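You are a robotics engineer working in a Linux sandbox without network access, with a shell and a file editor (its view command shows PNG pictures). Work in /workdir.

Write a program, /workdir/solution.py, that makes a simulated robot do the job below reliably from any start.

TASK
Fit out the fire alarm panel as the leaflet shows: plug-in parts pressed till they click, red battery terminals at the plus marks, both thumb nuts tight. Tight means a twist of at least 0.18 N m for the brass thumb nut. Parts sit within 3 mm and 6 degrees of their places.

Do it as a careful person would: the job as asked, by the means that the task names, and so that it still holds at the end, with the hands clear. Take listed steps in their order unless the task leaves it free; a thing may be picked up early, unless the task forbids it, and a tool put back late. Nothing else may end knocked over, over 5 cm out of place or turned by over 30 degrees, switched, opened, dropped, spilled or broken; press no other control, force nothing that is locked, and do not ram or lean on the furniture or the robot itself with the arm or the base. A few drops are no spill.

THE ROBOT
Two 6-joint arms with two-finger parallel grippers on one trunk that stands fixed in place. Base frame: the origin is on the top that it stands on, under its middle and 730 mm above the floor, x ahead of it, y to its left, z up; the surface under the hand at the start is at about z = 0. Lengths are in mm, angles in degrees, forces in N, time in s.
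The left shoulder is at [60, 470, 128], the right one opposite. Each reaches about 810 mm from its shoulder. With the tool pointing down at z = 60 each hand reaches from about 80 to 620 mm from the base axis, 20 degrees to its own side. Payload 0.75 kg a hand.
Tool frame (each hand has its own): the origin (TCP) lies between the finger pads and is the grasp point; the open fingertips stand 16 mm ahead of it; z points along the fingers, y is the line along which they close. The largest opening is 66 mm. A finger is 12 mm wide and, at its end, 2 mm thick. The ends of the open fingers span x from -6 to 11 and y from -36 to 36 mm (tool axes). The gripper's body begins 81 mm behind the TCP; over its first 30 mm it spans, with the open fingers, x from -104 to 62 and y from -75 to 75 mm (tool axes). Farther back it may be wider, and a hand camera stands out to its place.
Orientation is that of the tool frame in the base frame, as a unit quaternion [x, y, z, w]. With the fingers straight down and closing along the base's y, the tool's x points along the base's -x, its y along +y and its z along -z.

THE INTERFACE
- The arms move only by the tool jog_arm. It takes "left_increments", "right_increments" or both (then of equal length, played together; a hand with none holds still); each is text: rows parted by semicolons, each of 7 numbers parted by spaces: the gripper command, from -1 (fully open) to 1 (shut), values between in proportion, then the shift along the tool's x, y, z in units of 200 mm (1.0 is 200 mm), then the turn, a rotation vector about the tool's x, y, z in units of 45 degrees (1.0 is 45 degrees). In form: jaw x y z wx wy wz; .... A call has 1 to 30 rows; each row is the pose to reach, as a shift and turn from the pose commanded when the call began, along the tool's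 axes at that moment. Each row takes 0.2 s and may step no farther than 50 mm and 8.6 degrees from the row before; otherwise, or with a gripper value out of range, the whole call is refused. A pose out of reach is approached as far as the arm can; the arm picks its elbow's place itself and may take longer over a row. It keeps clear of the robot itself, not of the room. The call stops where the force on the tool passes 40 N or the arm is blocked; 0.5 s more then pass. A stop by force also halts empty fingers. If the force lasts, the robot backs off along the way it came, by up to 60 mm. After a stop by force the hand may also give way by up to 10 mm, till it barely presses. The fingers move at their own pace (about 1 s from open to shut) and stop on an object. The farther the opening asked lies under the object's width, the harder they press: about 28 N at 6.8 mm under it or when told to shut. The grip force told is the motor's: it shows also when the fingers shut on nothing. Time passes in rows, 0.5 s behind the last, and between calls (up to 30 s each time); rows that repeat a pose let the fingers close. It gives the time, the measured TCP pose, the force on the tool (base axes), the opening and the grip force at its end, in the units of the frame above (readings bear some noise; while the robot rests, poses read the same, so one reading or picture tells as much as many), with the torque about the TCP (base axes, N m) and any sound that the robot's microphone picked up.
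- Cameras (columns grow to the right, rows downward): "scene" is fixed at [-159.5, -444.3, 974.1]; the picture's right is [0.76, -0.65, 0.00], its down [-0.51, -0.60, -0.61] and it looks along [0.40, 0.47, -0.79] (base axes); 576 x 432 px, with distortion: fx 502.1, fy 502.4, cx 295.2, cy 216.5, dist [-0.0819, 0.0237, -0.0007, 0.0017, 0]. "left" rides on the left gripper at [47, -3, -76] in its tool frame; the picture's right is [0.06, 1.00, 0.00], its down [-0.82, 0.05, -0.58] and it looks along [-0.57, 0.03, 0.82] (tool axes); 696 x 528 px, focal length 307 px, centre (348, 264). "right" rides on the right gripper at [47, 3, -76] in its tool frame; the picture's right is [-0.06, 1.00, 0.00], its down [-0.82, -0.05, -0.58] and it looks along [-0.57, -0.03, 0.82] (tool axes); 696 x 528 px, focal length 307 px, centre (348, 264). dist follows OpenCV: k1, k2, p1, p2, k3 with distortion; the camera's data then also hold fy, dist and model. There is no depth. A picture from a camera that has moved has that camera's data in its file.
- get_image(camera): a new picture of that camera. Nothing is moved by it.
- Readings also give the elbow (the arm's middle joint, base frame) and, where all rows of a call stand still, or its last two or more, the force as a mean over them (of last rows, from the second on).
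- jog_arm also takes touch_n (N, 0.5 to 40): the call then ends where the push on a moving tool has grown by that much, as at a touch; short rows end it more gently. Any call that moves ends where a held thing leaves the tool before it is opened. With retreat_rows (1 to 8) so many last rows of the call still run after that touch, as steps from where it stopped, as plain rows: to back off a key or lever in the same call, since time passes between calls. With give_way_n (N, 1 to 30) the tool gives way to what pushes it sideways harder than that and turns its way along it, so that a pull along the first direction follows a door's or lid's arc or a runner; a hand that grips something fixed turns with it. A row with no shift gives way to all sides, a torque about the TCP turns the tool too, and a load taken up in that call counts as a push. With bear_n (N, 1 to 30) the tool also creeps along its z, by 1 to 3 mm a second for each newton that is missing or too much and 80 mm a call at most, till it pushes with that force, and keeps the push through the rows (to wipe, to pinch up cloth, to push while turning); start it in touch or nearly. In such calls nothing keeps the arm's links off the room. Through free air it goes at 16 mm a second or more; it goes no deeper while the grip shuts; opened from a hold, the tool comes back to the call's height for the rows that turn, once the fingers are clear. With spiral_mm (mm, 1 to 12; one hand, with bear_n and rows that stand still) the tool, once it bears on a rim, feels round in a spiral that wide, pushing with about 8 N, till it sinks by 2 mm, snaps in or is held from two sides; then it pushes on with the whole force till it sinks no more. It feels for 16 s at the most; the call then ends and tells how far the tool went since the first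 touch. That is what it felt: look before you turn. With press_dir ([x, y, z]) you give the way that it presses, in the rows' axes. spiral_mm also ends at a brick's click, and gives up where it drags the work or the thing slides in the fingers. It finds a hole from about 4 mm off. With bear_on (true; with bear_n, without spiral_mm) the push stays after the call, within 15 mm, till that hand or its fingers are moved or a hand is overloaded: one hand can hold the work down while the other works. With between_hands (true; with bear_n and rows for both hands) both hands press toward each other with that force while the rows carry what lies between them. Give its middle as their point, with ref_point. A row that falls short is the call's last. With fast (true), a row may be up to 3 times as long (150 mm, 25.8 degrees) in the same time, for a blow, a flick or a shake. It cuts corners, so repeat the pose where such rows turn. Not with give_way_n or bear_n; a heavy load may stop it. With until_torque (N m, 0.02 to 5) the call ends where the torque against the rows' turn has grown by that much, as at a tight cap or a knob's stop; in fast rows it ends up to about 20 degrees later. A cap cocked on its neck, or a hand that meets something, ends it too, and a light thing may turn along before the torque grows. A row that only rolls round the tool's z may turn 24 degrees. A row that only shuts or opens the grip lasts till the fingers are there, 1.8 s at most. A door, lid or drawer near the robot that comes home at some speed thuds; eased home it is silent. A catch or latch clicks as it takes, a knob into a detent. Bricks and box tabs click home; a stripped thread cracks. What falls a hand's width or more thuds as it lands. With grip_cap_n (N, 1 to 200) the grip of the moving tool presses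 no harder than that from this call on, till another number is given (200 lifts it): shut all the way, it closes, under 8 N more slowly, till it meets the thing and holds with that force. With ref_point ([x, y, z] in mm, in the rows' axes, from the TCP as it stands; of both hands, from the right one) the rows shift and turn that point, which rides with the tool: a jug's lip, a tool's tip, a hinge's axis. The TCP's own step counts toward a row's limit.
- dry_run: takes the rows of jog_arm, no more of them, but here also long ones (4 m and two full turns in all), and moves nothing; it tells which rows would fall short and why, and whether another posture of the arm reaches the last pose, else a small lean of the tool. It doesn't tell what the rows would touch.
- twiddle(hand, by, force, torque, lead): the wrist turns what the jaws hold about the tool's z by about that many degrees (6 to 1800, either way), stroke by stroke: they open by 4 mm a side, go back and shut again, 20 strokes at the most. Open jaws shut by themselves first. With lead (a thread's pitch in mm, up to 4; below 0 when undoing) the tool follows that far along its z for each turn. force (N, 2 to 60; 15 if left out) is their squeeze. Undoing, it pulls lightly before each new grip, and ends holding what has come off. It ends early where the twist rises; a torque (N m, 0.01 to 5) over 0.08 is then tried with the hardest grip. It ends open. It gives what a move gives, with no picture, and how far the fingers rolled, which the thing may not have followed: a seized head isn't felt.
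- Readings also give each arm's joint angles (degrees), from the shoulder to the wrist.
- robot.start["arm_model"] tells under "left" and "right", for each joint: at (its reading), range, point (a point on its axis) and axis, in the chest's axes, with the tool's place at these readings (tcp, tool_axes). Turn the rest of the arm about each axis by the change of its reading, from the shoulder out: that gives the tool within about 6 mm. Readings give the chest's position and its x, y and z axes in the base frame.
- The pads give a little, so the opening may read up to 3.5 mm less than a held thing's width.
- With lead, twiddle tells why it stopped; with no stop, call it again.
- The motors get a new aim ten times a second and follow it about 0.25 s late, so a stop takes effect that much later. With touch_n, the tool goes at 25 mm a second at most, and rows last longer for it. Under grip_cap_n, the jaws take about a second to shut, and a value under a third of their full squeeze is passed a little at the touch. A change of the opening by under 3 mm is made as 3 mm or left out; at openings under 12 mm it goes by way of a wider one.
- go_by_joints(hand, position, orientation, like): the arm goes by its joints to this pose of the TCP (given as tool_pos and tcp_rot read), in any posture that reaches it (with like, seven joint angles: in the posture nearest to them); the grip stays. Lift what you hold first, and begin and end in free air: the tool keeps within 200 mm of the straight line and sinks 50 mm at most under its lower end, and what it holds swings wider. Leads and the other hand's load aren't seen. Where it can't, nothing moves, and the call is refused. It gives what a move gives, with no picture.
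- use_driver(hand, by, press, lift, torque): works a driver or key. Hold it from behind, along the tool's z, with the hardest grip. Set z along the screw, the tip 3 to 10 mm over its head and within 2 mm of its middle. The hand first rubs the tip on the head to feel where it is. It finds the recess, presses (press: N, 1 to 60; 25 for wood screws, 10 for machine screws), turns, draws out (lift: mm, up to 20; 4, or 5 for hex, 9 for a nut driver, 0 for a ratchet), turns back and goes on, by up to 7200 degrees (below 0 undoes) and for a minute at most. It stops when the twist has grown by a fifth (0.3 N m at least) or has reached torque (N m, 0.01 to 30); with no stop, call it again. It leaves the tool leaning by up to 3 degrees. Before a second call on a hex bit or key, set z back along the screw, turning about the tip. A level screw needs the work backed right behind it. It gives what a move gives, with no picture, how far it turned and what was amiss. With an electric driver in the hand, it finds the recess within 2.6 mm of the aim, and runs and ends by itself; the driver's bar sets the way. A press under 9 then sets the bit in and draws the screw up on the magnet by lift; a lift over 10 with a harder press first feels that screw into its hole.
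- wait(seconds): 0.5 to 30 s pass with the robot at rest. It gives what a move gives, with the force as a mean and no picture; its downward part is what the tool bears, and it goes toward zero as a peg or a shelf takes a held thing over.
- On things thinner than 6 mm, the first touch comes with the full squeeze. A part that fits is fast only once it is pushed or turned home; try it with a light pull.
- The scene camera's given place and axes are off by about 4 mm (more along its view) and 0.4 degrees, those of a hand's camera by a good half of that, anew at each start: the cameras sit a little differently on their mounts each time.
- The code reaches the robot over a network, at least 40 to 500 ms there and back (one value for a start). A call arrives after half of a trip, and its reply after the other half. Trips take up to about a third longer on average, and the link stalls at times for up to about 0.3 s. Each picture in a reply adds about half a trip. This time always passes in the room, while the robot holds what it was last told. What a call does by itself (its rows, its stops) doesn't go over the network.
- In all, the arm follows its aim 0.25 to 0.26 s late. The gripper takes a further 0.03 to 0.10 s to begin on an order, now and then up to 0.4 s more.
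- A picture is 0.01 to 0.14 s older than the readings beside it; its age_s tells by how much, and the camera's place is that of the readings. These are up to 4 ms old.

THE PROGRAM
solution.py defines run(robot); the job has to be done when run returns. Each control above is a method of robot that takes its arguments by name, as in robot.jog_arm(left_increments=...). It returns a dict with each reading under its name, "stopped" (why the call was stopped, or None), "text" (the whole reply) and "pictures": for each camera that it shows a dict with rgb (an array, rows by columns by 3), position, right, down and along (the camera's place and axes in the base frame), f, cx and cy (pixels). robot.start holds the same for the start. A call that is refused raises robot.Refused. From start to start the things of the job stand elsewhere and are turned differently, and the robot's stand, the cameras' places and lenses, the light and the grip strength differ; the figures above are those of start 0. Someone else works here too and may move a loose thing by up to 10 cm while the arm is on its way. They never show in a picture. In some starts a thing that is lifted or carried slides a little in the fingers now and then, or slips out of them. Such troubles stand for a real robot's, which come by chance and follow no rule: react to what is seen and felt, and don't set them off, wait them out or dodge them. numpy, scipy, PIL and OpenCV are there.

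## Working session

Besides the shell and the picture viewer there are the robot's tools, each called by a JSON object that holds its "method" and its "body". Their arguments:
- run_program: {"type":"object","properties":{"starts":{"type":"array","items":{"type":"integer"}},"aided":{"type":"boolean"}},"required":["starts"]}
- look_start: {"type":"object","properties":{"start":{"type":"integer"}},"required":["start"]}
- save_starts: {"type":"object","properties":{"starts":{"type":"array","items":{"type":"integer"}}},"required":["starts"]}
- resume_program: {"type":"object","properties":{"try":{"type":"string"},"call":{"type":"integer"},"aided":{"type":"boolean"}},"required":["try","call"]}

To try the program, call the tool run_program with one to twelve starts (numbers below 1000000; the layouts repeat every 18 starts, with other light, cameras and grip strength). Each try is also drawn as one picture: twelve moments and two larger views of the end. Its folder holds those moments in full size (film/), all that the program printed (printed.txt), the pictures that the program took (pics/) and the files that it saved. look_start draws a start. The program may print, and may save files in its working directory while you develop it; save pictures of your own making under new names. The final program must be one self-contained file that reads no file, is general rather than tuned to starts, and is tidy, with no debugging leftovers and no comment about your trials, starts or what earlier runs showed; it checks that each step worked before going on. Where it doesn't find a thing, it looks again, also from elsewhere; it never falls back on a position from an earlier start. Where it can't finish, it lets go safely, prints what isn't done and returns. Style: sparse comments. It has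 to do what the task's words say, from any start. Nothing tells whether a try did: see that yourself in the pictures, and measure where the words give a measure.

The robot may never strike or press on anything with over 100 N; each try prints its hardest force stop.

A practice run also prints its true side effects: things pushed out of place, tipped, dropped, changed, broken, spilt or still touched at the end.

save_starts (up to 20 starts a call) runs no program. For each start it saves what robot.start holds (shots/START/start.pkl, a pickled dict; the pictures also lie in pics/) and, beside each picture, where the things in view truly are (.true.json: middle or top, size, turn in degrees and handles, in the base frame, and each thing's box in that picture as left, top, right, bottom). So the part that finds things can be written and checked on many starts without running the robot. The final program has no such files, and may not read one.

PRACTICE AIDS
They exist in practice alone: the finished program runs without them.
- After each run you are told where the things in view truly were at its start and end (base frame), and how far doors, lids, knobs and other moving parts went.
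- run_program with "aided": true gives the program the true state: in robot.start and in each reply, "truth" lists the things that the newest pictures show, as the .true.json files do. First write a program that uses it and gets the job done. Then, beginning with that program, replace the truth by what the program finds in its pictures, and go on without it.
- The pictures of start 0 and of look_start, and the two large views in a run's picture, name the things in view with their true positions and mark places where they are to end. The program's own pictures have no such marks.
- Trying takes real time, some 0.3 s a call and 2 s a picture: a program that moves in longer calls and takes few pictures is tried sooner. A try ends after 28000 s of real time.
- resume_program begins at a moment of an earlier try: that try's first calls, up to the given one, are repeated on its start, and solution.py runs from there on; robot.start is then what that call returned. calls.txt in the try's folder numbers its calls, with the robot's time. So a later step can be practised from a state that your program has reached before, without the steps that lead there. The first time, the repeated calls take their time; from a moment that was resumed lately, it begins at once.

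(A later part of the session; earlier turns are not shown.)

View /workdir/start0/pics/000_scene.png

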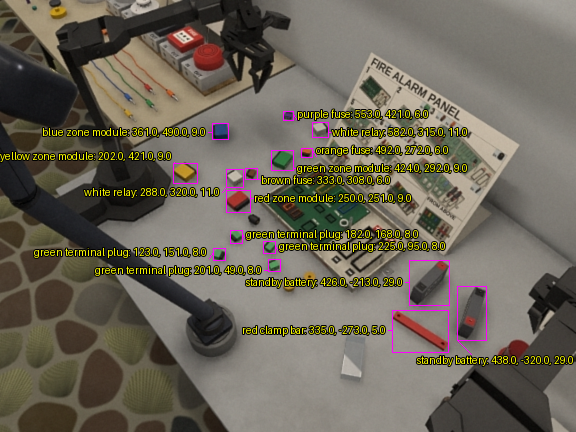

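```bash
cd /workdir; for s in 9 10 11 12; do echo == $s; grep -h -E "TRIAL|TWIDDLE|BAR |BATT|LEVEL|PRESS|RELAX|TROUBLE|PLAN" runs/012_start$s/log.txt | cut -c1-260 | tail -22; done
```

```text
== 9
690/371 BATT [-0.52 -0.44 -9.9   0.32 -0.04  0.  ] [4.03 4.66 2.6 ]
693/375 PLAN battery right cost 2.0 24.0 38.0 [ -83.12 -285.15   26.  ] (0, 0, 1) -> [   0.  -125.     4.1] True [ 28.  -3. 132.  12.  46. 105.] [42. 37. 69.  6. 80. 40.]
718/386 TRIAL battery straight FAIL u [0. 0.] in 0.0 dip 1.1700000000000002 inset 1.5 f 1.0 err [ 0. -0.] | [-0.5  -0.94 -0.76] [ 2.  0. -2.] | [-0.07  1.05 -1.64] [ 0.  1. -2.] | [0.29 0.01 0.1 ] 9s 
728/393 TRIAL battery touch FAIL u [ 1. -1.] in 0.1 dip 1.1700000000000002 inset 1.5 f 2.5 err [0. 0.] | [-1.57  1.17  3.25] [-0. -1. -1.] | [-1.55  2.07 -0.78] [1. 0. 1.] | [ 1.63 -1.98  0.12] [-2.  1. -2.] | [ 2.08 -1.59 -0.2 ] [-3.  1.  3.] | [3.2  0.62 0.1
739/400 TRIAL battery straight FAIL u [0. 0.] in 0.0 dip 1.1700000000000002 inset 1.5 f 1.0 err [-0. -0.] | [-0.07 -0.25  1.1 ] [-0. -1. -2.] | [ 0.24 -0.3  -2.24] [ 0. -1. -1.] | [-0.07  0.11 -0.06] 8s 
753/409 TRIAL battery touch OK u [-1. -1.] in 1.4 dip 1.1700000000000002 inset 1.5 f 1.0 err [-0.42  0.58] | [1.5 1.9 1.9] [-1. -1. -3.] | [ 0.42  1.27 -3.27] [ 1. -1. -2.] | [-0.09  0.63 -4.39] [ 3.  3. -5.] | [-0.08  0.45 -4.47] [ 6.  5. -1.] | [ 2.57 -0.32 
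756/411 BATT [ 0.08  0.62 -9.81  0.12 -0.37  0.08] [1.69 0.92 8.2 ]
759/415 PLAN clamp bar right cost 0.6 18.0 32.0 [-193.   -291.06    4.85] (0, 0, 1) -> [   0.  -102.5   56.1] True [ 54.  -8. 144.  -0.  43.  78.] [ 49.  31.  75.  -0.  73. -41.]
782/427 TRIAL clamp bar straight FAIL u [0. 0.] in 0.0 dip 1.0 inset 1.2 f 2 err [0. 0.] | [ 0.42 -0.2  -0.47] [-2.  0.  2.] | [ 0.65 -0.   -2.09] [ 1. -2.  0.] | [-0.27 -0.02 -0.13] 8s 
790/432 TRIAL clamp bar straight OK u [0. 0.] in 0.0 dip 1.0 inset 1.2 f 2 err [1. 0.] | [0.43 0.1  2.89] [-0. -0.  1.] | [ 0.58  0.24 -4.19] [-1. -0.  1.] | [-0.09 -0.02 -0.22] 6s 
792/433 BAR [  0.61  -0.04 -17.53  -0.38  -0.41  -0.03] [ 0.21 -0.5   4.7 ]
796/437 PLAN thumb nut right cost 0.1 26.0 40.0 [-261.9   -21.36    9.  ] (0, 0, 1) -> [  0.  -50.   65.8] True [82. 28. 91. -0. 60. 50.] [52. 39. 59. -0. 81. -8.]
802/439 TROUBLE the thumb nut is not where it was
830/448 PLAN thumb nut right cost 0.1 26.0 40.0 [-264.09  -19.92    9.  ] (0, 0, 1) -> [  0.  -50.   65.8] True [82. 28. 91. -0. 60. 51.] [52. 39. 59. -0. 81. -8.]
868/462 TRIAL thumb nut straight FAIL u [0. 0.] in 0.0 dip 1.0 inset 1.2 f 2 err [0. 0.] | [-0.56  1.22  4.7 ] [1. 1. 1.] | [1.13 1.48 3.27] [-0.  2. 14.] | [ 0.32 -0.58 -0.1 ] 7s 
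897/465 TWIDDLE 0 28s [ 0.84  0.07 -6.91  0.29 -0.93  0.38] [2.36 3.13 0.3 ] 38.9 -8.081822395940073 None ['fingers rolled: 360.0', 'strokes: 4'] ['stopped', 'text', 'fingers rolled', 'strokes', 'pictures']
922/467 TWIDDLE 1 26s [  1.03   0.38 -13.7    0.36  -1.51   7.22] [-1.29 -0.42 -1.2 ] 39.1 -14.844761484196294 the twist at the wrist rose to the torque asked for ['fingers rolled: 161.0', 'strokes: 4', 'stopped: the twist at the wrist rose to the torque asked
925/471 PLAN thumb nut right cost 0.0 26.0 40.0 [-267.61 -169.55    9.  ] (0, 0, 1) -> [   0.  -155.    65.8] True [ 79.   5. 127.  -0.  47.  13.] [44. 22. 86. -0. 70. 14.]
948/483 TRIAL thumb nut straight FAIL u [0. 0.] in 0.0 dip 1.0 inset 1.2 f 2 err [0. 0.] | [-0.29 -0.11  3.05] [-1. -0.  1.] | [ 0.28  0.36 -1.24] [-1. -0.  8.] | [-0.03 -0.01 -0.21] 7s 
978/486 TWIDDLE 0 29s [ 0.34 -0.01 -3.59 -0.15 -0.31  1.41] [ 0.31 -0.7  -0.6 ] 38.6 13.121421730095088 None ['fingers rolled: 360.0', 'strokes: 4'] ['stopped', 'text', 'fingers rolled', 'strokes', 'pictures']
1044/488 TWIDDLE 1 66s [   0.09    0.29  -11.06    0.75    2.15 -135.76] [-0.2  0.1 -0.5] 38.6 150.33396168621462 None ['fingers rolled: 1040.0', 'strokes: 7'] ['stopped', 'text', 'fingers rolled', 'strokes', 'pictures']
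1084/490 TWIDDLE 2 40s [-39.86   3.06  -9.42  -0.75  -0.25  -4.06] [-1.08 -1.42 -0.3 ] 66.0 23.91492852678733 the force on the tool changed by as much as was asked; the commanded pose is now the measured one ['stopped: the force on the tool changed by as much 
== 10
412/190 TRIAL battery touch FAIL u [-1. -1.] in 1.4 dip 1.1700000000000002 inset 1.5 f 2.5 err [0. 0.] | [1.92 1.34 2.44] [-2. -2. -3.] | [ 0.17  1.4  -1.4 ] [ 1.  1. -3.] | [-1.48 -2.36  0.27] [-0.  0. -3.] | [-2.68 -2.72  0.87] [-0.  1.  0.] | [ 2.15  0.32 -
420/195 TRIAL battery straight OK u [0. 0.] in 0.0 dip 1.1700000000000002 inset 1.0 f 2.5 err [0. 0.] | [0.02 0.37 2.43] [ 1.  0. -1.] | [-0.33  0.29 -2.82] [ 0.  1. -1.] | [0.14 0.21 0.13] 6s 
434/204 TRIAL battery touch FAIL u [1. 1.] in -1.4 dip 1.6900000000000002 inset 1.5 f 2.5 err [-0.06  0.21] | [-2.33 -2.32 -0.74] [ 1.  1. -2.] | [-1.63 -1.72 -0.94] [ 1.  0. -3.] | [2.28 1.73 0.45] [-2. -1. -3.] | [ 1.87  3.25 -0.98] [-0. -0.  2.] | [-3.4   0
447/213 TRIAL battery touch FAIL u [-1. -1.] in 1.4 dip 1.6900000000000002 inset 1.0 f 1.0 err [ 0.11 -0.04] | [1.76 1.34 3.11] [ 0.  0. -3.] | [-0.09  1.28 -1.47] [-0.  1. -2.] | [-2.33  1.46 -1.21] [ 1.  2. -5.] | [-2.38  1.56 -1.21] [ 2.  2. -0.] | [ 3.61 -
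457/220 TRIAL battery touch FAIL u [ 1. -1.] in 0.0 dip 1.1700000000000002 inset 1.0 f 2.5 err [-0. -0.] | [-1.18  0.44  1.04] [-0. -1. -3.] | [-1.51  1.57 -1.21] [-0.  1. -1.] | [ 1.09  0.86 -1.55] [-3.  1. -2.] | [ 0.93  0.77 -1.61] [-2.  3.  3.] | [ 2.86  0
470/229 TRIAL battery touch OK u [1. 1.] in -1.4 dip 1.1700000000000002 inset 1.5 f 1.0 err [0.19 0.48] | [-2.11 -1.09  2.67] [ 1. -0. -2.] | [-0.16  0.23 -2.43] [ 2.  1. -1.] | [ 0.7   2.05 -2.51] [-3. -1. -2.] | [ 0.87  2.05 -4.03] [-0. -1.  0.] | [-2.68  0.
473/231 BATT [ 1.31  0.86 -9.14  0.04  0.15  0.05] [2.81 1.89 3.8 ]
477/235 PLAN clamp bar right cost 0.2 18.0 32.0 [-114.1  -303.63    4.85] (0, 0, 1) -> [   0.  -102.5   56.1] True [ 39.   1. 133.  -3.  47. -26.] [ 49.  32.  73.  -3.  76. -47.]
500/247 TRIAL clamp bar straight OK u [0. 0.] in 0.0 dip 1.0 inset 1.2 f 2 err [0. 0.] | [1.3  0.28 3.38] [ 1. -0.  1.] | [ 0.59  0.09 -5.34] [1. 0. 2.] | [ 0.3   0.15 -0.27] 7s 
502/248 BAR [  0.51   0.29 -17.73   0.49   0.32  -0.24] [-1.2  0.1  4.9]
506/252 PLAN thumb nut right cost 0.0 26.0 40.0 [-151.93 -140.01    9.  ] (0, 0, 1) -> [  0.  -50.   65.8] True [ 63.  16. 111.  -3.  54.  -9.] [ 53.  40.  56.  -3.  85. -13.]
527/264 TRIAL thumb nut straight FAIL u [0. 0.] in 0.0 dip 1.0 inset 1.2 f 2 err [0. 0.] | [-0.86  0.1   0.08] [0. 2. 1.] | [-1.28 -0.11 -1.25] [-2. -2.  6.] | [-0.16  0.36 -0.12] 7s 
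564/267 TWIDDLE 0 36s [  -2.87    0.08  -14.24   -1.06   -0.41 -105.61] [-1.61 -2.99 -1.5 ] 58.7 92.49682769747555 None ['fingers rolled: 360.0', 'strokes: 4'] ['stopped', 'text', 'fingers rolled', 'strokes', 'pictures']
633/269 TWIDDLE 1 70s [ 19.09  -9.06 -17.39   0.44  -0.39 -65.33] [3.3  0.89 1.  ] 65.7 49.907665199995996 None ['fingers rolled: 116.0', 'strokes: 3'] ['stopped', 'text', 'fingers rolled', 'strokes', 'pictures']
640/271 TWIDDLE 2 6s [ 24.46  -9.99 -18.57  -0.38  -0.58 -67.94] [3.31 1.69 2.9 ] 0.0 52.1560443577393 the jaws are shut, and hold nothing ['fingers rolled: 0.0', 'strokes: 0', 'stopped: the jaws are shut, and hold nothing'] ['stopped', 'text', 'fingers rolled
643/275 PLAN thumb nut right cost 1.3 26.0 40.0 [-238.2   -56.65    9.  ] (0, 0, -1) -> [-245.  -61.   18.] False [79. 23. 99. -3. 59. 12.] [ 79.  22. 100.  -3.  58.  13.]
669/277 TROUBLE the thumb nut is not where it was
672/278 PLAN thumb nut right cost 0.0 26.0 40.0 [-239.1   -56.83    9.  ] (0, 0, 1) -> [   0.  -155.    65.8] True [79. 23. 99. -3. 59. 10.] [45. 24. 84. -3. 73.  9.]
690/290 TRIAL thumb nut straight FAIL u [0. 0.] in 0.0 dip 1.0 inset 1.2 f 2 err [0. 0.] | [ 0.64 -0.08  2.6 ] [-1.  1.  1.] | [-0.38  0.37 -0.8 ] [-1. -2. 10.] | [ 0.15  0.32 -0.08] 7s 
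721/293 TWIDDLE 0 29s [-1.26 -1.77 -7.28  0.05  0.46  1.09] [ 1.3  0.1 -0.4] 38.7 7.495713546961125 None ['fingers rolled: 360.0', 'strokes: 4'] ['stopped', 'text', 'fingers rolled', 'strokes', 'pictures']
786/295 TWIDDLE 1 66s [  -0.93    1.27   -9.64    0.37    2.6  -135.77] [-0.5  0.  -0.6] 38.7 144.30833092349474 None ['fingers rolled: 1040.0', 'strokes: 7'] ['stopped', 'text', 'fingers rolled', 'strokes', 'pictures']
842/297 TWIDDLE 2 55s [ -0.29   2.71 -13.24   0.15  -0.49  30.7 ] [-0.2 -0.1  0.3] 65.9 -21.697386130458096 the twist at the wrist rose to the torque asked for ['fingers rolled: 215.0', 'strokes: 4', 'stopped: the twist at the wrist rose to the torque asked fo
== 11
506/178 TRIAL battery touch FAIL u [-1.  1.] in -0.1 dip 1.6900000000000002 inset 1.5 f 2.5 err [0. 0.] | [ 1.63 -1.64 -0.46] [-0. -0. -3.] | [ 1.2  -1.95 -1.59] [-1. -1. -2.] | [-0.99  1.54 -1.62] [ 3.  0. -2.] | [-0.68  1.86 -2.12] [ 2. -3. -2.] | [-4.14 -0.
523/187 TRIAL battery touch OK u [-1.  1.] in -0.1 dip 1.6900000000000002 inset 1.5 f 2.5 err [0.23 0.21] | [ 1.13 -2.86 -0.72] [-4. -5. -3.] | [ 2.65 -0.84 -1.61] [ 1.  0. -1.] | [ 0.68  1.93 -2.22] [ 1. -2. -3.] | [-0.69  2.31 -2.67] [6. 2. 6.] | [-4.11 -0.8
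527/189 BATT [  0.57  -0.19 -11.62  -0.21   0.25   0.2 ] [ 3.76  5.92 -1.5 ]
531/193 PLAN battery right cost 1.9 24.0 38.0 [  93.66 -273.9    26.  ] (0, 0, 1) -> [   0.  -125.     4.1] True [21. 34. 75.  3. 76. 49.] [44. 38. 67.  2. 81. 39.]
558/204 TRIAL battery straight OK u [0. 0.] in 0.0 dip 1.1700000000000002 inset 1.0 f 1.0 err [-0. -0.] | [ 0.41 -0.39  1.58] [ 0.  1. -1.] | [-1.37  0.48 -2.61] [ 0. -2. -1.] | [-0.1   0.24  0.12] 10s 
574/213 TRIAL battery touch FAIL u [1. 1.] in -1.4 dip 1.1700000000000002 inset 1.5 f 1.0 err [0. 0.] | [-2.65 -2.95 -1.22] [ 2.  1. -2.] | [-2.93 -2.11 -0.91] [-2. -1. -2.] | [-0.12  2.17  0.83] [-2. -1. -3.] | [ 0.87  3.44 -0.54] [1. 1. 0.] | [-2.08  0.02  0
588/220 TRIAL battery straight FAIL u [0. 0.] in 0.0 dip 1.1700000000000002 inset 1.0 f 1.0 err [ 0. -0.] | [-0.48 -0.31 -0.79] [ 0. -0. -3.] | [-0.89 -0.32 -1.23] [-1. -1. -2.] | [-0.29  0.07  0.2 ] 11s 
605/229 TRIAL battery touch FAIL u [1. 1.] in -1.4 dip 1.6900000000000002 inset 1.0 f 1.0 err [-0.3   0.47] | [-1.16 -0.9   1.27] [ 1.  1. -2.] | [-0.61 -0.34 -1.16] [ 1. -0. -2.] | [0.37 1.53 0.23] [-1. -1. -3.] | [ 1.58  2.27 -0.75] [-1. -1. -0.] | [-3.55  0
621/238 TRIAL battery touch OK u [1. 1.] in -1.4 dip 1.6900000000000002 inset 1.0 f 1.0 err [-0.58  0.07] | [-1.86 -1.29  3.26] [ 0.  1. -2.] | [-1.03 -0.54 -3.59] [2. 2. 0.] | [ 1.04  0.85 -3.95] [-2. -3. -2.] | [ 0.87  0.83 -4.94] [-0.  0. -2.] | [-3.79  0.6
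625/240 BATT [  0.14   0.69 -10.34  -0.05   0.25  -0.07] [1.59 1.11 1.8 ]
629/244 PLAN clamp bar right cost 0.2 18.0 32.0 [-175.4  -250.49    4.85] (0, 0, 1) -> [   0.  -102.5   56.1] True [ 57.   0. 134.  -5.  45.  55.] [ 50.  32.  73.  -5.  74. -43.]
656/255 TRIAL clamp bar straight FAIL u [0. 0.] in 0.0 dip 1.0 inset 1.2 f 2 err [0. 0.] | [0.04 1.04 1.99] [ 2. -1.  1.] | [ 0.95 -0.23 -1.6 ] [0. 0. 2.] | [ 0.02 -0.04 -0.09] 9s 
665/260 TRIAL clamp bar straight OK u [0. 0.] in 0.0 dip 1.0 inset 1.2 f 2 err [1. 0.] | [ 1.1  -0.88  4.55] [ 1. -0.  0.] | [ 0.42 -0.25 -3.93] [ 1. -0.  0.] | [ 0.25  0.05 -0.02] 7s 
668/261 BAR [  0.92  -0.12 -17.3    0.71   0.58  -0.11] [ 0.3 -0.3  6.8]
673/265 PLAN thumb nut right cost 0.0 26.0 40.0 [-167.53 -124.56    9.  ] (0, 0, 1) -> [  0.  -50.   65.8] True [ 67.  17. 109.  -5.  53.  -8.] [ 54.  40.  56.  -5.  83. -10.]
697/276 TRIAL thumb nut straight FAIL u [0. 0.] in 0.0 dip 1.0 inset 1.2 f 2 err [0. 0.] | [0.73 1.06 3.1 ] [1. 0. 0.] | [0.81 1.03 1.75] [-0. -0.  8.] | [ 0.18 -0.05 -0.27] 9s 
721/279 TWIDDLE 0 22s [-12.17   1.39  -0.69  -0.06   0.67  21.  ] [ 0.  -0.3 -0.3] 0.0 -29.70067432289481 the grip shut on nothing ['fingers rolled: 160.0', 'strokes: 2', 'stopped: the grip shut on nothing'] ['stopped', 'text', 'fingers rolled', 'strokes', 'pi
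726/283 PLAN thumb nut right cost 0.0 26.0 40.0 [-228.82 -140.34    9.  ] (0, 0, 1) -> [   0.  -155.    65.8] True [ 75.  12. 118.  -5.  50.  -5.] [46. 24. 85. -5. 71. 12.]
750/294 TRIAL thumb nut straight FAIL u [0. 0.] in 0.0 dip 1.0 inset 1.2 f 2 err [0. 0.] | [-0.7  -0.15  4.24] [-0.  2.  1.] | [-0.77 -0.42 -1.26] [ 1. -5.  9.] | [-0.28  0.   -0.19] 9s 
781/297 TWIDDLE 0 29s [-0.51 -1.66 -6.14 -0.26 -0.15  1.14] [-0.8 -0.3 -0.8] 39.5 11.493588048144744 None ['fingers rolled: 360.0', 'strokes: 4'] ['stopped', 'text', 'fingers rolled', 'strokes', 'pictures']
844/299 TWIDDLE 1 63s [  -1.29   -0.31  -11.07   -0.22    4.17 -135.97] [-1.09 -1.71  0.7 ] 66.0 148.71276492592247 None ['fingers rolled: 680.0', 'strokes: 5'] ['stopped', 'text', 'fingers rolled', 'strokes', 'pictures']
953/301 TWIDDLE 2 109s [-31.8  -17.21 -16.08   0.37   2.37 -29.4 ] [0.8 0.  0.8] 0.0 45.60840868561407 the grip shut on nothing ['fingers rolled: 681.0', 'strokes: 6', 'stopped: the grip shut on nothing'] ['stopped', 'text', 'fingers rolled', 'strokes', 'pictu
== 12
477/221 TRIAL battery touch FAIL u [-1.  1.] in -0.0 dip 1.6900000000000002 inset 1.5 f 1.0 err [-0.16  0.08] | [ 1.18 -1.61  1.14] [-0.  1. -1.] | [-0.02 -3.05 -0.97] [-3. -3.  2.] | [-1.84  0.98 -0.05] [-1. -3. -3.] | [-0.69  2.32 -1.07] [ 0. -1.  1.] | [-4.
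480/224 TROUBLE did not go in
498/233 PLAN battery right cost 1.9 24.0 38.0 [-117.38 -231.65   26.  ] (0, 0, 1) -> [   0.  -125.     4.1] True [ 36.   4. 123.  15.  56.  74.] [40. 37. 68. 10. 82. 39.]
518/245 TRIAL battery straight FAIL u [0. 0.] in 0.0 dip 1.6900000000000002 inset 1.0 f 1.0 err [0. 0.] | [ 0.93 -1.28  4.14] [ 1.  1. -3.] | [-0.27  1.96 -0.88] [ 1. -0. -2.] | [ 0.22 -0.1   0.03] 9s 
528/252 TRIAL battery touch FAIL u [ 1. -1.] in 0.0 dip 1.1700000000000002 inset 1.5 f 2.5 err [ 0. -0.] | [-1.8   1.28  1.68] [ 1. -1. -1.] | [-2.04  1.87 -1.48] [ 2.  1. -0.] | [ 0.59 -1.72 -1.56] [-2.  2. -3.] | [ 0.81 -1.84 -1.65] [1. 2. 3.] | [2.94 0.84 0
539/259 TRIAL battery straight FAIL u [0. 0.] in 0.0 dip 1.6900000000000002 inset 1.5 f 1.0 err [ 0. -0.] | [-0.67 -1.07 -0.88] [ 1.  1. -2.] | [-0.56 -1.21 -1.36] [-0. -1. -1.] | [-0.1   0.14  0.  ] 9s 
552/268 TRIAL battery touch FAIL u [-1. -1.] in 1.4 dip 1.1700000000000002 inset 1.0 f 1.0 err [-0.14  0.5 ] | [3.   1.65 5.59] [ 1.  0. -1.] | [-1.25  2.74 -1.5 ] [ 2.  2. -0.] | [-1.52  0.08 -0.77] [ 1.  1. -3.] | [-1.76 -0.57 -0.84] [2. 0. 1.] | [ 2.22 -0.0
565/277 TRIAL battery touch OK u [ 1. -1.] in 0.0 dip 1.1700000000000002 inset 1.0 f 2.5 err [0.54 0.34] | [-0.77  2.23  1.68] [-0. -1. -2.] | [-0.22  0.77 -4.82] [ 4.  3. -1.] | [ 0.15  0.13 -6.13] [ 3.  7. -3.] | [ 0.15  0.06 -7.27] [ 4.  7. -3.] | [3.03 0.6
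568/279 BATT [ 0.17  1.02 -8.42  0.21 -0.42 -0.13] [-0.39 -1.1  -1.5 ]
571/283 PLAN clamp bar right cost 0.6 18.0 32.0 [ 168.77 -315.41    4.85] (0, 0, 1) -> [   0.  -102.5   56.1] True [ 15.  34.  81.   6.  56. -17.] [ 44.  26.  84.  11.  64. -49.]
593/295 TRIAL clamp bar straight OK u [0. 0.] in 0.0 dip 1.0 inset 1.2 f 2 err [0. 0.] | [-0.74  0.04  0.53] [ 0. -2.  1.] | [ 0.17  0.15 -2.47] [ 1. -0.  2.] | [-0.13 -0.11 -0.01] 7s 
596/296 BAR [  0.43   0.14 -16.84   0.08   0.34  -0.01] [ 0.41 -1.2   4.6 ]
599/300 PLAN thumb nut right cost 0.0 26.0 40.0 [-167.    -42.79    9.  ] (0, 0, 1) -> [  0.  -50.   65.8] True [68. 28. 91.  3. 62. 10.] [50. 39. 58.  3. 83. -9.]
618/311 TRIAL thumb nut straight FAIL u [0. 0.] in 0.0 dip 1.0 inset 1.2 f 2 err [0. 0.] | [ 0.86 -0.88  3.75] [-0.  1.  0.] | [ 0.48 -0.57 -1.16] [-3. -4.  8.] | [-0.22  0.25 -0.22] 6s 
647/314 TWIDDLE 0 29s [-0.15 -1.   -6.86 -0.03  0.48  1.1 ] [ 0.  -0.7  0.4] 38.6 -10.038569632300645 None ['fingers rolled: 360.0', 'strokes: 4'] ['stopped', 'text', 'fingers rolled', 'strokes', 'pictures']
695/316 TWIDDLE 1 48s [  1.35  -0.06 -13.27   0.39  -0.36   3.46] [ 2.79  2.52 -0.4 ] 38.8 -12.269199196767563 the twist at the wrist rose to the torque asked for ['fingers rolled: 540.0', 'strokes: 6', 'stopped: the twist at the wrist rose to the torque asked
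697/320 PLAN thumb nut right cost 0.0 26.0 40.0 [-175.65 -107.95    9.  ] (0, 0, 1) -> [   0.  -155.    65.8] True [ 65.  18. 108.   3.  55. -13.] [42. 22. 86.  3. 72. 13.]
718/332 TRIAL thumb nut straight FAIL u [0. 0.] in 0.0 dip 1.0 inset 1.2 f 2 err [0. 0.] | [0.37 0.3  3.12] [-0.  1.  1.] | [ 0.25  0.53 -2.06] [-1.  0. 13.] | [ 0.39  0.09 -0.21] 6s 
747/335 TWIDDLE 0 29s [ 0.33  0.05 -4.18  0.76 -0.15  1.03] [ 2.19  1.91 -0.7 ] 38.8 12.612666533782287 None ['fingers rolled: 360.0', 'strokes: 4'] ['stopped', 'text', 'fingers rolled', 'strokes', 'pictures']
813/337 TWIDDLE 1 65s [   0.58    1.54   -7.06    0.1     5.09 -136.23] [-1.29 -1.31 -0.4 ] 38.8 149.8509043503485 None ['fingers rolled: 1040.0', 'strokes: 7'] ['stopped', 'text', 'fingers rolled', 'strokes', 'pictures']
876/339 TWIDDLE 2 63s [   1.15    0.73  -10.47    0.03    4.93 -133.99] [0.69 1.1  0.1 ] 38.8 147.49946550106475 None ['fingers rolled: 900.0', 'strokes: 6'] ['stopped', 'text', 'fingers rolled', 'strokes', 'pictures']
914/341 TWIDDLE 3 38s [-11.64 -16.1  -11.98  -0.47   0.9  -38.97] [-0.1 -0.4 -0.7] 39.1 54.427914150007496 it turns too hard, or the strokes slip, at about 0.17 N m ['fingers rolled: 123.0', 'strokes: 4', 'stopped: it turns too hard, or the strokes slip, at ab
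```

```bash
cd /workdir; ls runs/012_start9; grep -n -i "spiral" runs/012_start4/calls.txt | head -3 | cut -c1-600; grep -h -B1 -A6 "it sank" runs/012_start4/log.txt | cut -c1-250 | head -30
```

```text
calls.txt
dbg.pkl
film
film.png
log.txt
pics
printed.txt
solution.py
640/326       settle [ 1.05 -0.58  4.34 -0.01 -0.28 -0.11]
647/328    stopped: stopped in row 3 (left hand): it sank and bears again, or is held from two sides; the commanded pose is now the measured one
647/328 TROUBLE the left arm was stopped in row 3 (left hand): it sank and bears again, or is held from two sides; the commanded pose is now the measured one
649/330    way 0 0
653/332    in hand 55 0.99 [-0.05  0.15 -0.   -0.08 -0.03  0.16] 0.97
656/333       settle [-0.71  0.46 -1.74  0.04  0.62  0.18]
657/334    put [ 0.81 -0.31  0.92 -0.06 -0.68 -0.19] [ 0.7 -0.6  1.6]
660/337 PLAN blue zone module left cost 0.6 18.0 32.0 [ 55. 314.  20.] (0, 0, 1) -> [55.  12.   9.8] True [ 22.  14. 110.   0.  45.   5.] [52. 53. 40. -7. 80. 56.]
660/337    way 0 0
```

```bash
cd /workdir; grep -h -E "PRESS.*SNAP|LEVEL.*SNAP|RELAX" runs/012_*/log.txt | cut -c1-140 | paste - - | awk '{print}' | cut -c1-220 | head -50; grep -h SEATED runs/012_*/log.txt | cut -c1-150 | head -50
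```

```text
275/112 PRESS brown fuse 20 [ 0.48  0.29 -6.22  0.08 -0.11 -0.08] [ 3.  -2.8 16.4] SNAP	276/113 RELAX [ 0.57  0.55 -6.14  0.17 -0.14 -0.16] [ 2.  -1.6 -2.6]
492/218 PRESS orange fuse 20 [ 0.31 -0.17 -6.64  0.21  0.06  0.27] [ 2.4 -0.5 19.9] SNAP	493/219 RELAX [ 0.55 -0.12 -6.41  0.23  0.    0.36] [0.8 1.6 0.3]
699/334 PRESS terminal plug 24 [ 0.09 -0.98 -4.7  -0.11 -0.02 -0.05] [ 0.5 -0.7 21.2] SNAP	700/335 RELAX [ 0.01 -0.65 -4.65 -0.12 -0.03  0.05] [-2.5  1.  -1.1]
868/418 PRESS relay 16 [ 0.24  0.09 -4.9  -0.28 -0.21  0.32] [-8.8  4.8 24.3] SNAP	869/419 RELAX [ 0.32  0.16 -4.9  -0.27 -0.22  0.33] [-9.2  4.2  7.3]
279/129 PRESS terminal plug 16 [-0.07  1.15 -3.8  -0.08  0.27 -0.18] [-0.4  0.2 14.2] SNAP	280/130 RELAX [-0.2   1.2  -3.9  -0.02  0.21 -0.19] [ 2.32 -2.38  4.8 ]
804/386 PRESS brown fuse 28 [-1.75 -1.87 -8.26 -0.07  0.01  0.04] [ 3.54 -4.47 18.1 ] SNAP	806/387 RELAX [-1.7  -1.48 -8.6  -0.11  0.05 -0.01] [  2.33  -3.68 -10.4 ]
958/482 PRESS orange fuse 16 [-1.72  0.2  -3.51 -0.26  0.    0.1 ] [ 0.61 -0.89 16.2 ] SNAP	959/483 RELAX [-1.86 -0.07 -3.86 -0.2   0.01  0.06] [ 0.51 -0.9   0.9 ]
306/127 RELAX [-1.18 -0.21 -4.05 -0.25  0.19 -0.14] [-1.   1.4 -1.1]	262/130 PRESS brown fuse 20 [ 0.12  0.4  -6.85  0.05 -0.01 -0.12] [ 1.11 -3.5  16.4 ] SNAP
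264/131 RELAX [-0.03  0.29 -6.85  0.08 -0.05 -0.16] [ 0.3 -1.9 -2.8]	413/237 PRESS orange fuse 20 [-0.74 -0.36 -2.41  0.15  0.17 -0.1 ] [-0.1 -1.3 20.1] SNAP
414/238 RELAX [-0.68 -0.26 -2.41  0.15  0.18 -0.16] [-2.   2.3  0.2]	538/323 PRESS purple fuse 20 [-0.7   0.29 -5.28 -0.01  0.19 -0.31] [ 1.4 -2.5 15.7] SNAP
539/324 RELAX [-0.62  0.2  -5.11  0.01  0.22 -0.36] [-0.7 -0.2 -8. ]	703/423 PRESS buzzer 20 [ 0.39 -0.05 -6.34 -0.55 -0.04 -0.04] [ 6.61 -7.39 13.7 ] SNAP
704/424 RELAX [ 0.2   0.24 -6.11 -0.45  0.02 -0.22] [ 1.8 -2.9 -9.7]	894/557 PRESS relay 24 [ 0.39  0.49 -5.27 -0.04 -0.1   0.13] [-1.1  1.5 19.9] SNAP
895/558 RELAX [ 0.2   0.46 -5.3   0.05 -0.03  0.13] [ 2.31 -4.2  -0.1 ]	299/126 PRESS buzzer 16 [ 0.07 -0.73 -6.74 -0.16 -0.01 -0.64] [ 6.26  6.64 14.7 ] SNAP
300/127 RELAX [ 0.23 -0.31 -6.76 -0.07 -0.2  -0.56] [ 1.1   0.81 -2.2 ]	465/228 PRESS relay 20 [ 0.72  0.74 -5.03 -0.07  0.32  0.2 ] [-0.5 -0.2 15.8] SNAP
466/229 RELAX [ 0.51  0.45 -5.03 -0.21  0.19  0.18] [-0.62  2.5  -4.5 ]	1071/623 PRESS blue zone module 20 [-0.12 -0.47 -5.43 -0.26 -0.16  0.15] [ 0.5 -0.4 16.9] SNAP
1072/624 RELAX [-0.1  -0.25 -5.19 -0.23 -0.14  0.16] [ 2.41 -1.59  1.5 ]	328/148 PRESS relay 20 [-0.84  0.33 -4.44  0.22 -0.26 -0.09] [11.68  6.64 21.3 ] SNAP
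329/149 RELAX [-0.7   0.35 -4.23  0.16 -0.18 -0.11] [9.49 3.43 1.2 ]	503/245 PRESS relay 20 [ 1.29  0.71 -4.89  0.32 -0.28  0.34] [-0.48 -6.6  24.2 ] SNAP
504/246 RELAX [ 1.34  0.48 -4.8   0.32 -0.28  0.34] [-2.99 -3.51  3.2 ]	775/405 PRESS blue zone module 16 [ 0.37 -0.43 -5.87  0.08  0.12 -0.05] [-11.24   9.96  22.2 ] SNAP
776/406 RELAX [ 0.58 -0.24 -5.6   0.17  0.07 -0.04] [-7.82  5.07 12.4 ]	1254/708 PRESS green zone module 20 [-0.63 -0.11 -6.34 -0.1  -0.03  0.49] [-0.89 -1.6  17.2 ] SNAP
1256/709 RELAX [-0.39  0.02 -6.08  0.06  0.04  0.59] [-0.09 -1.8   1.5 ]	456/178 PRESS blue zone module 16 [ 0.53  0.6  -5.68 -0.11 -0.28 -0.06] [ 4.62 -6.89 21.1 ] SNAP
458/179 RELAX [ 0.25  0.45 -5.85  0.38  0.12  0.  ] [-4.81  4.38  3.6 ]	615/269 PRESS green zone module 20 [ 0.05 -0.03 -4.88 -0.   -0.06 -1.  ] [ 2.7  -1.09 18.2 ] SNAP
616/270 RELAX [-0.01 -0.08 -4.71 -0.18 -0.28 -0.97] [-4.11  4.19  0.1 ]	785/371 PRESS yellow zone module 16 [ 0.16  0.14 -4.87 -0.19  0.03 -0.8 ] [ 3.41 -4.29 17.1 ] SNAP
786/372 RELAX [ 0.04  0.21 -4.95 -0.22  0.11 -0.78] [ 1.61 -2.69  2.8 ]	968/484 PRESS red zone module 20 [ 0.43 -0.02 -5.46  0.34  0.24 -0.02] [ 4.31 -2.29 20.9 ] SNAP
969/485 RELAX [ 0.49  0.05 -5.47  0.37  0.21 -0.  ] [ 2.2  -0.99  3.9 ]	349/163 PRESS yellow zone module 16 [-0.15  0.42 -5.89 -0.12 -0.13  0.16] [-4.01 -1.28 19.5 ] SNAP
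350/164 RELAX [-0.21  0.63 -5.58 -0.08 -0.14  0.16] [-6.09  1.23  3.2 ]	516/286 PRESS red zone module 24 [-0.63  0.14 -6.24 -0.12 -0.2   0.19] [ 2.58 -3.01 17.7 ] SNAP
517/287 RELAX [-0.41  0.29 -5.66 -0.   -0.21  0.22] [ 0.4 -0.5 -3.2]	627/359 PRESS terminal plug 12 [-0.11 -0.81 -4.37 -0.26 -0.16 -1.17] [ 1.1  -0.21 13.1 ] SNAP
628/360 RELAX [-0.03 -0.94 -3.96 -0.13 -0.11 -1.27] [-0.11 -1.4   2.3 ]	787/460 PRESS purple fuse 16 [ 1.47  0.15 -7.31 -0.   -0.14 -0.49] [ 0.4  0.8 19.1] SNAP
788/461 RELAX [ 1.51  0.31 -6.94 -0.02 -0.16 -0.49] [0.01 1.5  2.2 ]	1094/639 PRESS buzzer 20 [-0.21  0.14 -6.35  0.26  0.   -0.18] [ 3.42  2.68 16.8 ] SNAP
1094/640 RELAX [-0.1   0.15 -6.1   0.24 -0.06 -0.23] [ 0.6  0.1 -3.7]	397/185 PRESS orange fuse 24 [-0.07 -0.15 -6.19  0.12  0.11 -0.09] [ 4.66 -6.56 16.9 ] SNAP
398/186 RELAX [-0.09  0.03 -6.16  0.19  0.08 -0.17] [ 0.22 -1.8  -4.9 ]	671/360 LEVEL [ 0.25  0.57 -4.12  0.01  0.19 -0.52] [-1.41  0.59 16.  ] SNAP
672/361 RELAX [ 0.22  0.19 -4.2  -0.09  0.16 -0.55] [-1.01  0.99  2.  ]	836/448 PRESS buzzer 20 [ 0.17 -0.26 -6.68 -0.26  0.06 -0.47] [ 5.59  1.15 16.3 ] SNAP
838/449 RELAX [ 0.1  -0.11 -6.61 -0.15  0.25 -0.5 ] [ 5.61 -1.25 -0.5 ]	
279/116 SEATED brown fuse 22 [ 0.88  0.9   1.   -0.  ] [-0.49 -0.32  1.    0.43  0.29  1.51] SNAP
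496/222 SEATED orange fuse 36 [ 0.9   0.85  1.   -0.  ] [-1.23  0.46  1.97  1.08  1.42  0.75] SNAP
704/338 SEATED terminal plug 50 [ 0.91  0.87  1.   -0.  ] [-0.29  0.25  1.73 -0.87  0.47  0.33] SNAP
872/422 SEATED relay 60 [ 1.    0.83  0.98 -0.  ] [-0.06  0.21  2.82 -0.09 -0.28 -0.45] SNAP
283/133 SEATED terminal plug 25 [ 0.85  0.86  0.98 -0.  ] [-0.48  0.38  1.61 -0.47  0.53  0.21] SNAP
808/390 SEATED brown fuse 64 [ 0.91  0.86  0.98 -0.  ] [-1.18 -0.7   2.48 -2.77  1.11  0.49] SNAP
962/486 SEATED orange fuse 75 [ 0.86  0.8   0.99 -0.  ] [-1.05  0.57  1.52  0.57  1.1   0.01] SNAP
308/130 SEATED fuse cover 36 [0 0 0 0] [0. 0. 0. 0. 0. 0.] 
378/172 SEATED battery 42 [ 0.99  0.94  0.75 -0.  ] [-0.98  0.08  0.54 -0.25  0.66  0.24] 
477/235 SEATED battery 49 [ 0.98  0.96  0.75 -0.  ] [-0.78 -1.11  1.16 -1.06  2.04 -0.22] 
506/252 SEATED clamp bar 52 [ 0.91  0.97  0.53 -0.  ] [ 0.85  0.9   0.99 -1.21 -0.11 -0.06] 
643/275 SEATED thumb nut 59 [ 0.65  0.96  1.   -0.  ] [ 0.18 -0.08  4.71 -0.79 -0.63  0.22] 
845/301 SEATED thumb nut 67 [ 0.74  0.97  1.   -0.  ] [-0.08  0.49  1.67  0.73 -0.34  2.9 ] 
531/193 SEATED battery 55 [ 0.78  0.87  0.73 -0.  ] [-3.34 -0.35  1.93 -0.18  4.49 -0.1 ] 
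629/244 SEATED battery 63 [ 0.97  0.87  0.72 -0.  ] [-0.24  0.38  0.59 -0.6   0.91 -0.05] 
673/265 SEATED clamp bar 66 [ 0.9   0.91  0.66 -0.  ] [ 0.26  0.91  1.29 -1.85  0.48 -0.24] 
726/283 SEATED thumb nut 71 [0 0 0 0] [0. 0. 0. 0. 0. 0.] 
957/305 SEATED thumb nut 78 [0.85 0.94 0.91 0.  ] [-0.1   0.06  1.4  -0.83  0.54 -1.  ] 
372/152 SEATED battery 49 [ 0.75  0.94  0.78 -0.  ] [-4.58  0.71  3.27 -0.4   5.15 -0.53] 
571/283 SEATED battery 65 [ 0.69  0.94  0.79 -0.  ] [-3.87  1.11  2.67 -0.35  4.61 -0.5 ] 
599/300 SEATED clamp bar 68 [ 0.91  0.88  0.68 -0.  ] [-1.4   1.49  2.   -1.09 -1.04 -0.  ] 
697/320 SEATED thumb nut 74 [ 0.65  0.93  1.   -0.  ] [ 0.23  1.42  3.25  3.57  0.43 -1.01] 
917/345 SEATED thumb nut 82 [0.73 0.93 1.   0.01] [ 0.52  0.22 -0.76 -0.71  1.05  0.33] 
266/134 SEATED brown fuse 27 [ 0.79  0.87  0.97 -0.  ] [-1.9  -0.84  5.35 -2.53  0.65 -0.38] SNAP
416/241 SEATED orange fuse 39 [ 0.84  0.83  0.99 -0.  ] [-1.11  0.52  1.54  0.24  1.34 -0.7 ] SNAP
541/327 SEATED purple fuse 48 [ 0.92  0.8   0.99 -0.  ] [-1.12  0.49  1.59  0.59  1.4  -0.25] SNAP
706/427 SEATED buzzer 60 [ 0.98  0.94  0.99 -0.  ] [ 0.04 -0.32 -1.06  1.64  0.08 -1.54] SNAP
898/561 SEATED relay 74 [0 0 0 0] [0. 0. 0. 0. 0. 0.] SNAP
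302/130 SEATED buzzer 25 [ 0.97  0.94  1.   -0.  ] [ 0.07  0.29 -1.56 -1.18  0.95 -1.55] SNAP
468/232 SEATED relay 41 [0 0 0 0] [0. 0. 0. 0. 0. 0.] SNAP
1074/627 SEATED blue zone module 80 [ 0.81  0.56  0.98 -0.  ] [-0.72 -0.21  0.97 -0.23 -0.1  -0.23] SNAP
332/152 SEATED relay 32 [0 0 0 0] [0. 0. 0. 0. 0. 0.] SNAP
507/249 SEATED relay 44 [0 0 0 0] [0. 0. 0. 0. 0. 0.] SNAP
779/409 SEATED blue zone module 62 [0.88 0.71 0.91 0.  ] [-1.35 -0.03  3.5   0.39 -0.58 -0.34] SNAP
1258/712 SEATED green zone module 90 [0.9  0.77 0.96 0.  ] [-0.96 -0.09  2.95  0.06  0.42  0.26] SNAP
460/182 SEATED blue zone module 44 [ 0.78  0.6   0.87 -0.  ] [-0.87  0.06  2.42 -0.2   0.71 -0.72] SNAP
618/273 SEATED green zone module 55 [ 0.84  0.76  1.   -0.  ] [-1.24 -0.57  3.29 -0.73  0.75 -1.37] SNAP
789/375 SEATED yellow zone module 67 [ 0.99  0.87  1.   -0.  ] [-0.78 -0.15  1.78 -0.41  0.36 -1.03] SNAP
972/488 SEATED red zone module 78 [ 0.94  0.81  1.   -0.  ] [-1.08  0.62  3.07  0.03  0.71 -0.38] SNAP
352/167 SEATED yellow zone module 36 [ 0.9   0.87  0.88 -0.  ] [-0.68  0.32  2.86 -0.04  0.55 -0.15] SNAP
519/290 SEATED red zone module 48 [ 0.92  0.79  1.   -0.  ] [-1.82 -0.21  2.87 -0.3   1.27 -0.5 ] SNAP
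630/363 SEATED terminal plug 55 [ 0.76  0.87  1.   -0.  ] [-0.33 -0.05  1.89  0.25 -0.91 -1.  ] SNAP
790/464 SEATED purple fuse 68 [ 0.87  0.79  1.   -0.  ] [-1.23 -0.66  1.93 -0.22  1.14  0.77] SNAP
1097/643 SEATED buzzer 84 [ 0.97  0.94  1.   -0.  ] [ 0.07  0.25 -1.59 -1.23  1.21 -0.28] SNAP
400/189 SEATED orange fuse 42 [ 0.82  0.82  1.   -0.  ] [-3.53 -0.46  5.39 -1.4   4.43 -0.59] SNAP
674/364 SEATED terminal plug 63 [ 0.93  0.87  1.   -0.  ] [-0.37  0.76  3.06 -0.64  0.62 -0.23] SNAP
840/452 SEATED buzzer 72 [ 0.16  0.81  0.98 -0.  ] [-8.87 -4.49 -7.49 -7.56 -0.89 -0.47] SNAP
693/375 SEATED battery 72 [ 0.91  0.89  0.74 -0.  ] [-1.77 -0.57  0.89 -0.07  2.1  -0.06] 
759/415 SEATED battery 77 [ 0.83  0.91  0.79 -0.  ] [-1.01 -0.28  0.68 -0.63  0.7   0.07] 
796/437 SEATED clamp bar 80 [ 0.82  0.89  0.7  -0.  ] [-0.6  -0.14  1.46 -1.42 -1.66 -0.06] 
```

```bash
cd /workdir; grep -h -B8 -A6 "LOST" runs/0*/log.txt | cut -c1-200 | head -90
```

```text
636/293    hover 55 [0.86 0.86 1.   0.05] [0.22 0.16 1.31 0.04 0.01 0.34]
642/294       settle [ 1.65 -0.37 -0.59 -0.19 -0.17  0.07]
644/295       settle [-0.57  1.21  0.72  0.2  -0.01  0.22]
644/295    at grip [-0.57  1.21  0.72  0.2  -0.01  0.22] [0.8  0.01 1.9 ]
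645/296    gap 10.9 12.0
646/297    way 0 0
647/298    stopped: stopped in row 1 (left hand): the held thing left the tool; the commanded pose is now the measured one
647/298 TROUBLE the left arm was stopped in row 1 (left hand): the held thing left the tool; the commanded pose is now the measured one
647/298 LOST brown fuse [-93.48 412.36  48.39] [ 0.2 -0.4 -1.9]
648/299 survey left [-106.55  386.08  169.94] 198.4 ['terminal plug', 'brown fuse', 'purple fuse']
648/299    way 0 0
652/301    new brown fuse [-106.15  388.51    6.  ] (0, 1, 0) 0.89 []
652/301    new terminal plug [-146.49  262.91   10.5 ] (0, 0, 1) 0.52 []
652/301 PLAN brown fuse left cost 1.3 23.0 37.0 [-106.15  388.51    6.  ] (0, 1, 0) -> [-95. 414.   0.] False [ 51.   9. 136. -44.  64. -37.] [ 52.  15. 135. -53.  72. 151.]
652/301    way 0 0
```

```bash
cd /workdir; cat dev/t_hover.py dev/t_det.py dev/t_plan.py dev/t_world.py dev/data.py; cp -r src /tmp/src_backup_1; mkdir -p old && cp -r src old/src_013 && cp dev/main_lab.py old/main_lab_013.py
```

```text
import sys,re,time; sys.path.insert(0,'/workdir/dev')
from show import *
def hovers(r):
    D=load_run(r); out=[]
    for l in open(f'/workdir/runs/{r}/log.txt'):
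        m=re.search(r'PLAN (.*) (left|right) cost \S+ \S+ \S+ \[(.*?)\] \((.*?)\)',l)
        if m: kind=[k for k in KINDS if k.name==m.group(1)][0]; c=np.array(m.group(3).split(),float); up=eval(m.group(4))
        m=re.search(r'hover (\d+)',l)
        if m: out.append((D['pics'][int(m.group(1))],int(m.group(1)),kind,c,up,'None' not in l))
    return out
if __name__=='__main__':
  ims=[]; rng=np.random.default_rng(0)
  for r in sys.argv[1:]:
    for p,i,kind,c,up,ok in hovers(r):
        v=vw(p); y=heading(v.tool[:3,1]); res=[]
        for a in (0,90,180,270):
            G=shift(*c[:2])@turn('z',y+a)@kind.resting(up); t0=time.time(); s=confirm(v,kind,G,[]); res.append((DBG['conf'][1]*DBG['conf'][2],DBG['conf'],G,s,a,time.time()-t0))
        res.sort(key=lambda x:-x[0]); _,cf,G,s,a,t=res[0]; L=locate(v,kind,[G],10,[])
        others=[x for x in res[1:] if x[3] and not (up[2] and kind is not BATTERY and (kind.round or (x[4]-a)%180==0))]
        far=[confirm(v,kind,shift(*d,0)@G,[]) for d in circle(0,0,32,4)]
        print(r[4:],i,kind.name[:12],up,'was',ok,'now',bool(s),np.array(cf[:3]),'vs loc',L and offset(cf[3],L.pose)[[0,1,2,5]].round(1),'WRONG'*len(others),'FAR'*sum(map(bool,far)),'%.1fs'%t,flush=True)
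# score locate() at the true places
import sys,time; sys.path.insert(0,'/workdir/dev')
from data import *
import solution as S, bundle as B
from solution import *
def kind_of(n):
    for k in KINDS:
        if k.name in n: return k
def true_things(D):
    base=D['pics'][0]['fbase']; out=[]
    for x in D['truth']:
        k=kind_of(x['name']); P=carry(base,x['centre']); up=(0,1,0) if x['tilt']>45 else UPRIGHT
        a=x['yaw']+({PLUG:0,BATTERY:90,BAR:0,COVER:0,BUZZER:90}.get(k,270))
        out.append(Thing(k,shift(*P[:2])@turn('z',a)@k.resting(up)))
    return out
if __name__=='__main__':
  res={};bad=[];t0=time.time();n=0
  for s in map(int,sys.argv[1:]):
    D=load(s); TT=true_things(D); fixed=panel_solids()[:7]
    for i,p in list(enumerate(D['pics']))[-9:]:
        v=view_of(S,p)
        for t in TT:
            r=size(t.kind.extent)/2
            if not v.shows(t.centre+np.array([[r,0,0],[-r,0,0],[0,r,0],[0,-r,0]])).all() or size(v.camera[:3,3]-t.centre)>450: continue
            S.DBG['last']=None; o=search(v,t.kind,t.centre,fixed); n+=1; L=S.DBG['last']
            if L is None: print('none',s,i,t.kind.name); continue
            u=Thing(t.kind,L[5]); ax=2 if t.up!=UPRIGHT else 0
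            ang=wrap(heading(u.pose[:3,ax])-heading(t.pose[:3,ax]),180 if (ax==0 and t.kind is not BATTERY) else 360)
            ok=u.up==t.up and abs(ang)<8
            res.setdefault(t.kind.name,[]).append((*L[:4],ok,o is not None,abs(ang) if ok else 0))
            if not ok or o is None: print(s,i,t.kind.name,u.up,'%.0f'%ang,np.array(L[:4]),np.array(L[6])); bad.append(B.draw(v,Model(t.kind.solids),L[5],scale=5,pad=8))
  print((time.time()-t0)/n,'s each')
  for k,l in res.items(): l=np.array(l,float); print('%-20s'%k,len(l),'mean',l.mean(0),'min',l[:,:3].min(0),'max spill %.2f'%l[:,3].max())
  if bad: B.sheet(bad[:28],7,190)
import sys,time; sys.path.insert(0,'/workdir/dev')
from t_world import *
def bench_of(s):
    D=load(s); r=type('R',(),{})(); r.start=pickle.load(open(f'/workdir/shots/{s}/start.pkl','rb')); b=S.Bench(r)
    b.calibration.values=D['cal'].copy(); b.calibration.values[2]-=1.1; b.calibration.publish()
    W=pickle.load(open(f'/tmp/world{s}.pkl','rb')); L=W['leaflet'] if s!=17 else shift(115,50)
    w=World(b.arms,L); w.things=[Thing(KINDS[k],T) for k,T in W['things'] if not (abs(T[0,3])<30 and abs(T[1,3])<185)]
    for a in b.arms: a.q=a.aim(a.rest_pose())
    return b,w
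if __name__=='__main__':
  verbose='v' in sys.argv
  for s in [int(a) for a in sys.argv[1:] if a!='v']:
    b,w=bench_of(s); n=0; t0=time.time(); worst=0
    for kind,seat in SEATS:
        L=w.loose(kind)
        if not L: continue
        t=min(L,key=lambda t:size(t.centre-seat[:3,3]))
        for k in range(6):
            t1=time.time()
            try: p=Planner(w,t,kind.alike(seat)).plan()
            except Trouble as e: print(s,'TROUBLE',e,t.centre); w.things.remove(t); break
            n+=1; a=p.arm; P=t.pose@p.grip; G=p.goal@p.grip; worst=max(worst,time.time()-t1)
            if verbose: print('%-18s %-5s cost %.1f w %d/%d'%(kind.name,a.side,p.cost,p.width,p.opening),t.centre.round(),t.up,'->',p.goal[:3,3].round(),'tilt %.0f %.0f'%tuple(np.degrees(np.arccos(np.clip([-P[2,2],-G[2,2]],-1,1)))),a.aim(P).round(),a.aim(G).round(),'%.1fs'%(time.time()-t1))
            try:
                for o in b.arms:
                    if o is not a: o.q=o.aim(o.rest_pose())
                Sweep(a,w.space(a),p.opening,None,5).way(P@shift(z=-BACK_OFF)); a.q=a.aim(shift(z=LIFT)@P)
                Sweep(a,w.space(a,t),p.width,Thing(kind,inv(p.grip)).box(),5).way(shift(z=LIFT)@G); a.q=a.aim(G@shift(z=-BACK_OFF))
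            except Trouble as e: print(s,'WAY',kind.name,e)
            t.pose=p.goal
            if p.final: t.fitted=True; break
        else: print(s,'LOOP',kind.name)
    print(s,n,'moves %.0f s worst %.0f'%(time.time()-t0,worst),flush=True)
import sys,time; sys.path.insert(0,'/workdir/dev')
from t_det import *
def world_of(s,D,verbose=False):
    r=type('R',(),{})(); r.start=pickle.load(open(f'/workdir/shots/{s}/start.pkl','rb')); b=S.Bench(r)
    b.calibration.values=D['cal'].copy(); b.calibration.values[2]-=1.1; b.calibration.publish()
    V=[view_of(S,p,'seen') for p in D['pics']]
    if verbose: S.DBG['file']=sys.stdout
    L=find_leaflet(V[:-9]); w=World(b.arms,L)
    return b,w,V,L
if __name__=='__main__':
  verbose='v' in sys.argv
  for s in [int(a) for a in sys.argv[1:] if a!='v']:
    D=load(s); TT=true_things(D); t0=time.time(); b,w,V,L=world_of(s,D,verbose); t1=time.time(); S.DBG['searches']=0
    for i,v in enumerate(V):
        if verbose: print('view',i)
        w.take_in(v)
    print(s,'leaflet',L[:2,3],'%.1f'%heading(L[:3,0]),'%.0f+%.0f s'%(t1-t0,time.time()-t1),S.DBG['searches'],'missing',[k.name for k in w.missing()],'extra',[(k.name,[(t.centre[:2].round(),round(t.quality,2)) for t in w.loose(k)]) for k in KINDS if len(w.loose(k))>k.count],flush=True)
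    for t in TT:
        c=[u for u in w.loose(t.kind) if size(u.centre-t.centre)<15]
        if not c: print('   not found',t.kind.name,t.centre); continue
        u=c[0]; ax=2 if t.up!=UPRIGHT else 0
        ang=wrap(heading(u.pose[:3,ax])-heading(t.pose[:3,ax]),180 if (ax==0 and t.kind is not BATTERY) else 360)
        if u.up!=t.up or (abs(ang)>8 and not (t.kind.round and ax==0)): print('   wrong',t.kind.name,u.up,ang,u.quality,u.distance)
    pickle.dump(dict(things=[(KINDS.index(t.kind),t.pose) for t in w.things],leaflet=L),open(f'/tmp/world{s}.pkl','wb'))
import sys,pickle,glob,json,os; sys.path.insert(0,'/workdir')
import numpy as np
def things_of(d):
    return d if isinstance(d,list) else d.get('things',[])
def load(s):
    run=f'/workdir/runs/{"007" if s<9 else "008"}_start{s}'
    D=pickle.load(open(run+'/dbg.pkl','rb'))
    T={}
    Z=np.eye(4); Z[2,3]=1.1
    for p in D['pics']:
        for k in('final','seen','fbase'):
            if k in p: p[k]=Z@p[k]
    L=[x for f in glob.glob(f'/workdir/shots/{s}/pics/*.true.json') for x in things_of(json.load(open(f)))]
    for p in D['pics']:
        t=p.get('truth')
        if t: L+= things_of(t) if not isinstance(t,dict) or 'things' in t else [x for v in t.values() for x in v]
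    for x in L: T[(x['name'],tuple(x['centre']))]=x
    D['truth']=list(T.values())
    return D
def view_of(S,p,key='final'):
    v=S.View(p['pic'],p[key] if key in p else p['final'],p['fmount'],p['gap']); v.balance(p['tint']); return v

def run4(S):
    D=load(0); r=type('R',(),{})(); r.start=pickle.load(open('/workdir/shots/0/start.pkl','rb')); b=S.Bench(r)
    b.calibration.values=D['cal'].copy(); b.calibration.values[2]-=1.1; b.calibration.publish(); V=[]
    for i,l in enumerate([l for l in pickle.load(open('/workdir/runs/004_start0/log.pkl','rb')) if l['kind']=='pic']):
        a=b.left if i<21 else b.right; q=a.inverse(a.stated_camera(l['pic'])@S.inv(a.stated_mount))
        v=S.View(l['pic'],a.tool(q)@a.mount(),a.mount(),66); v.balance(a.tint); V.append(v)
    return V,b
```

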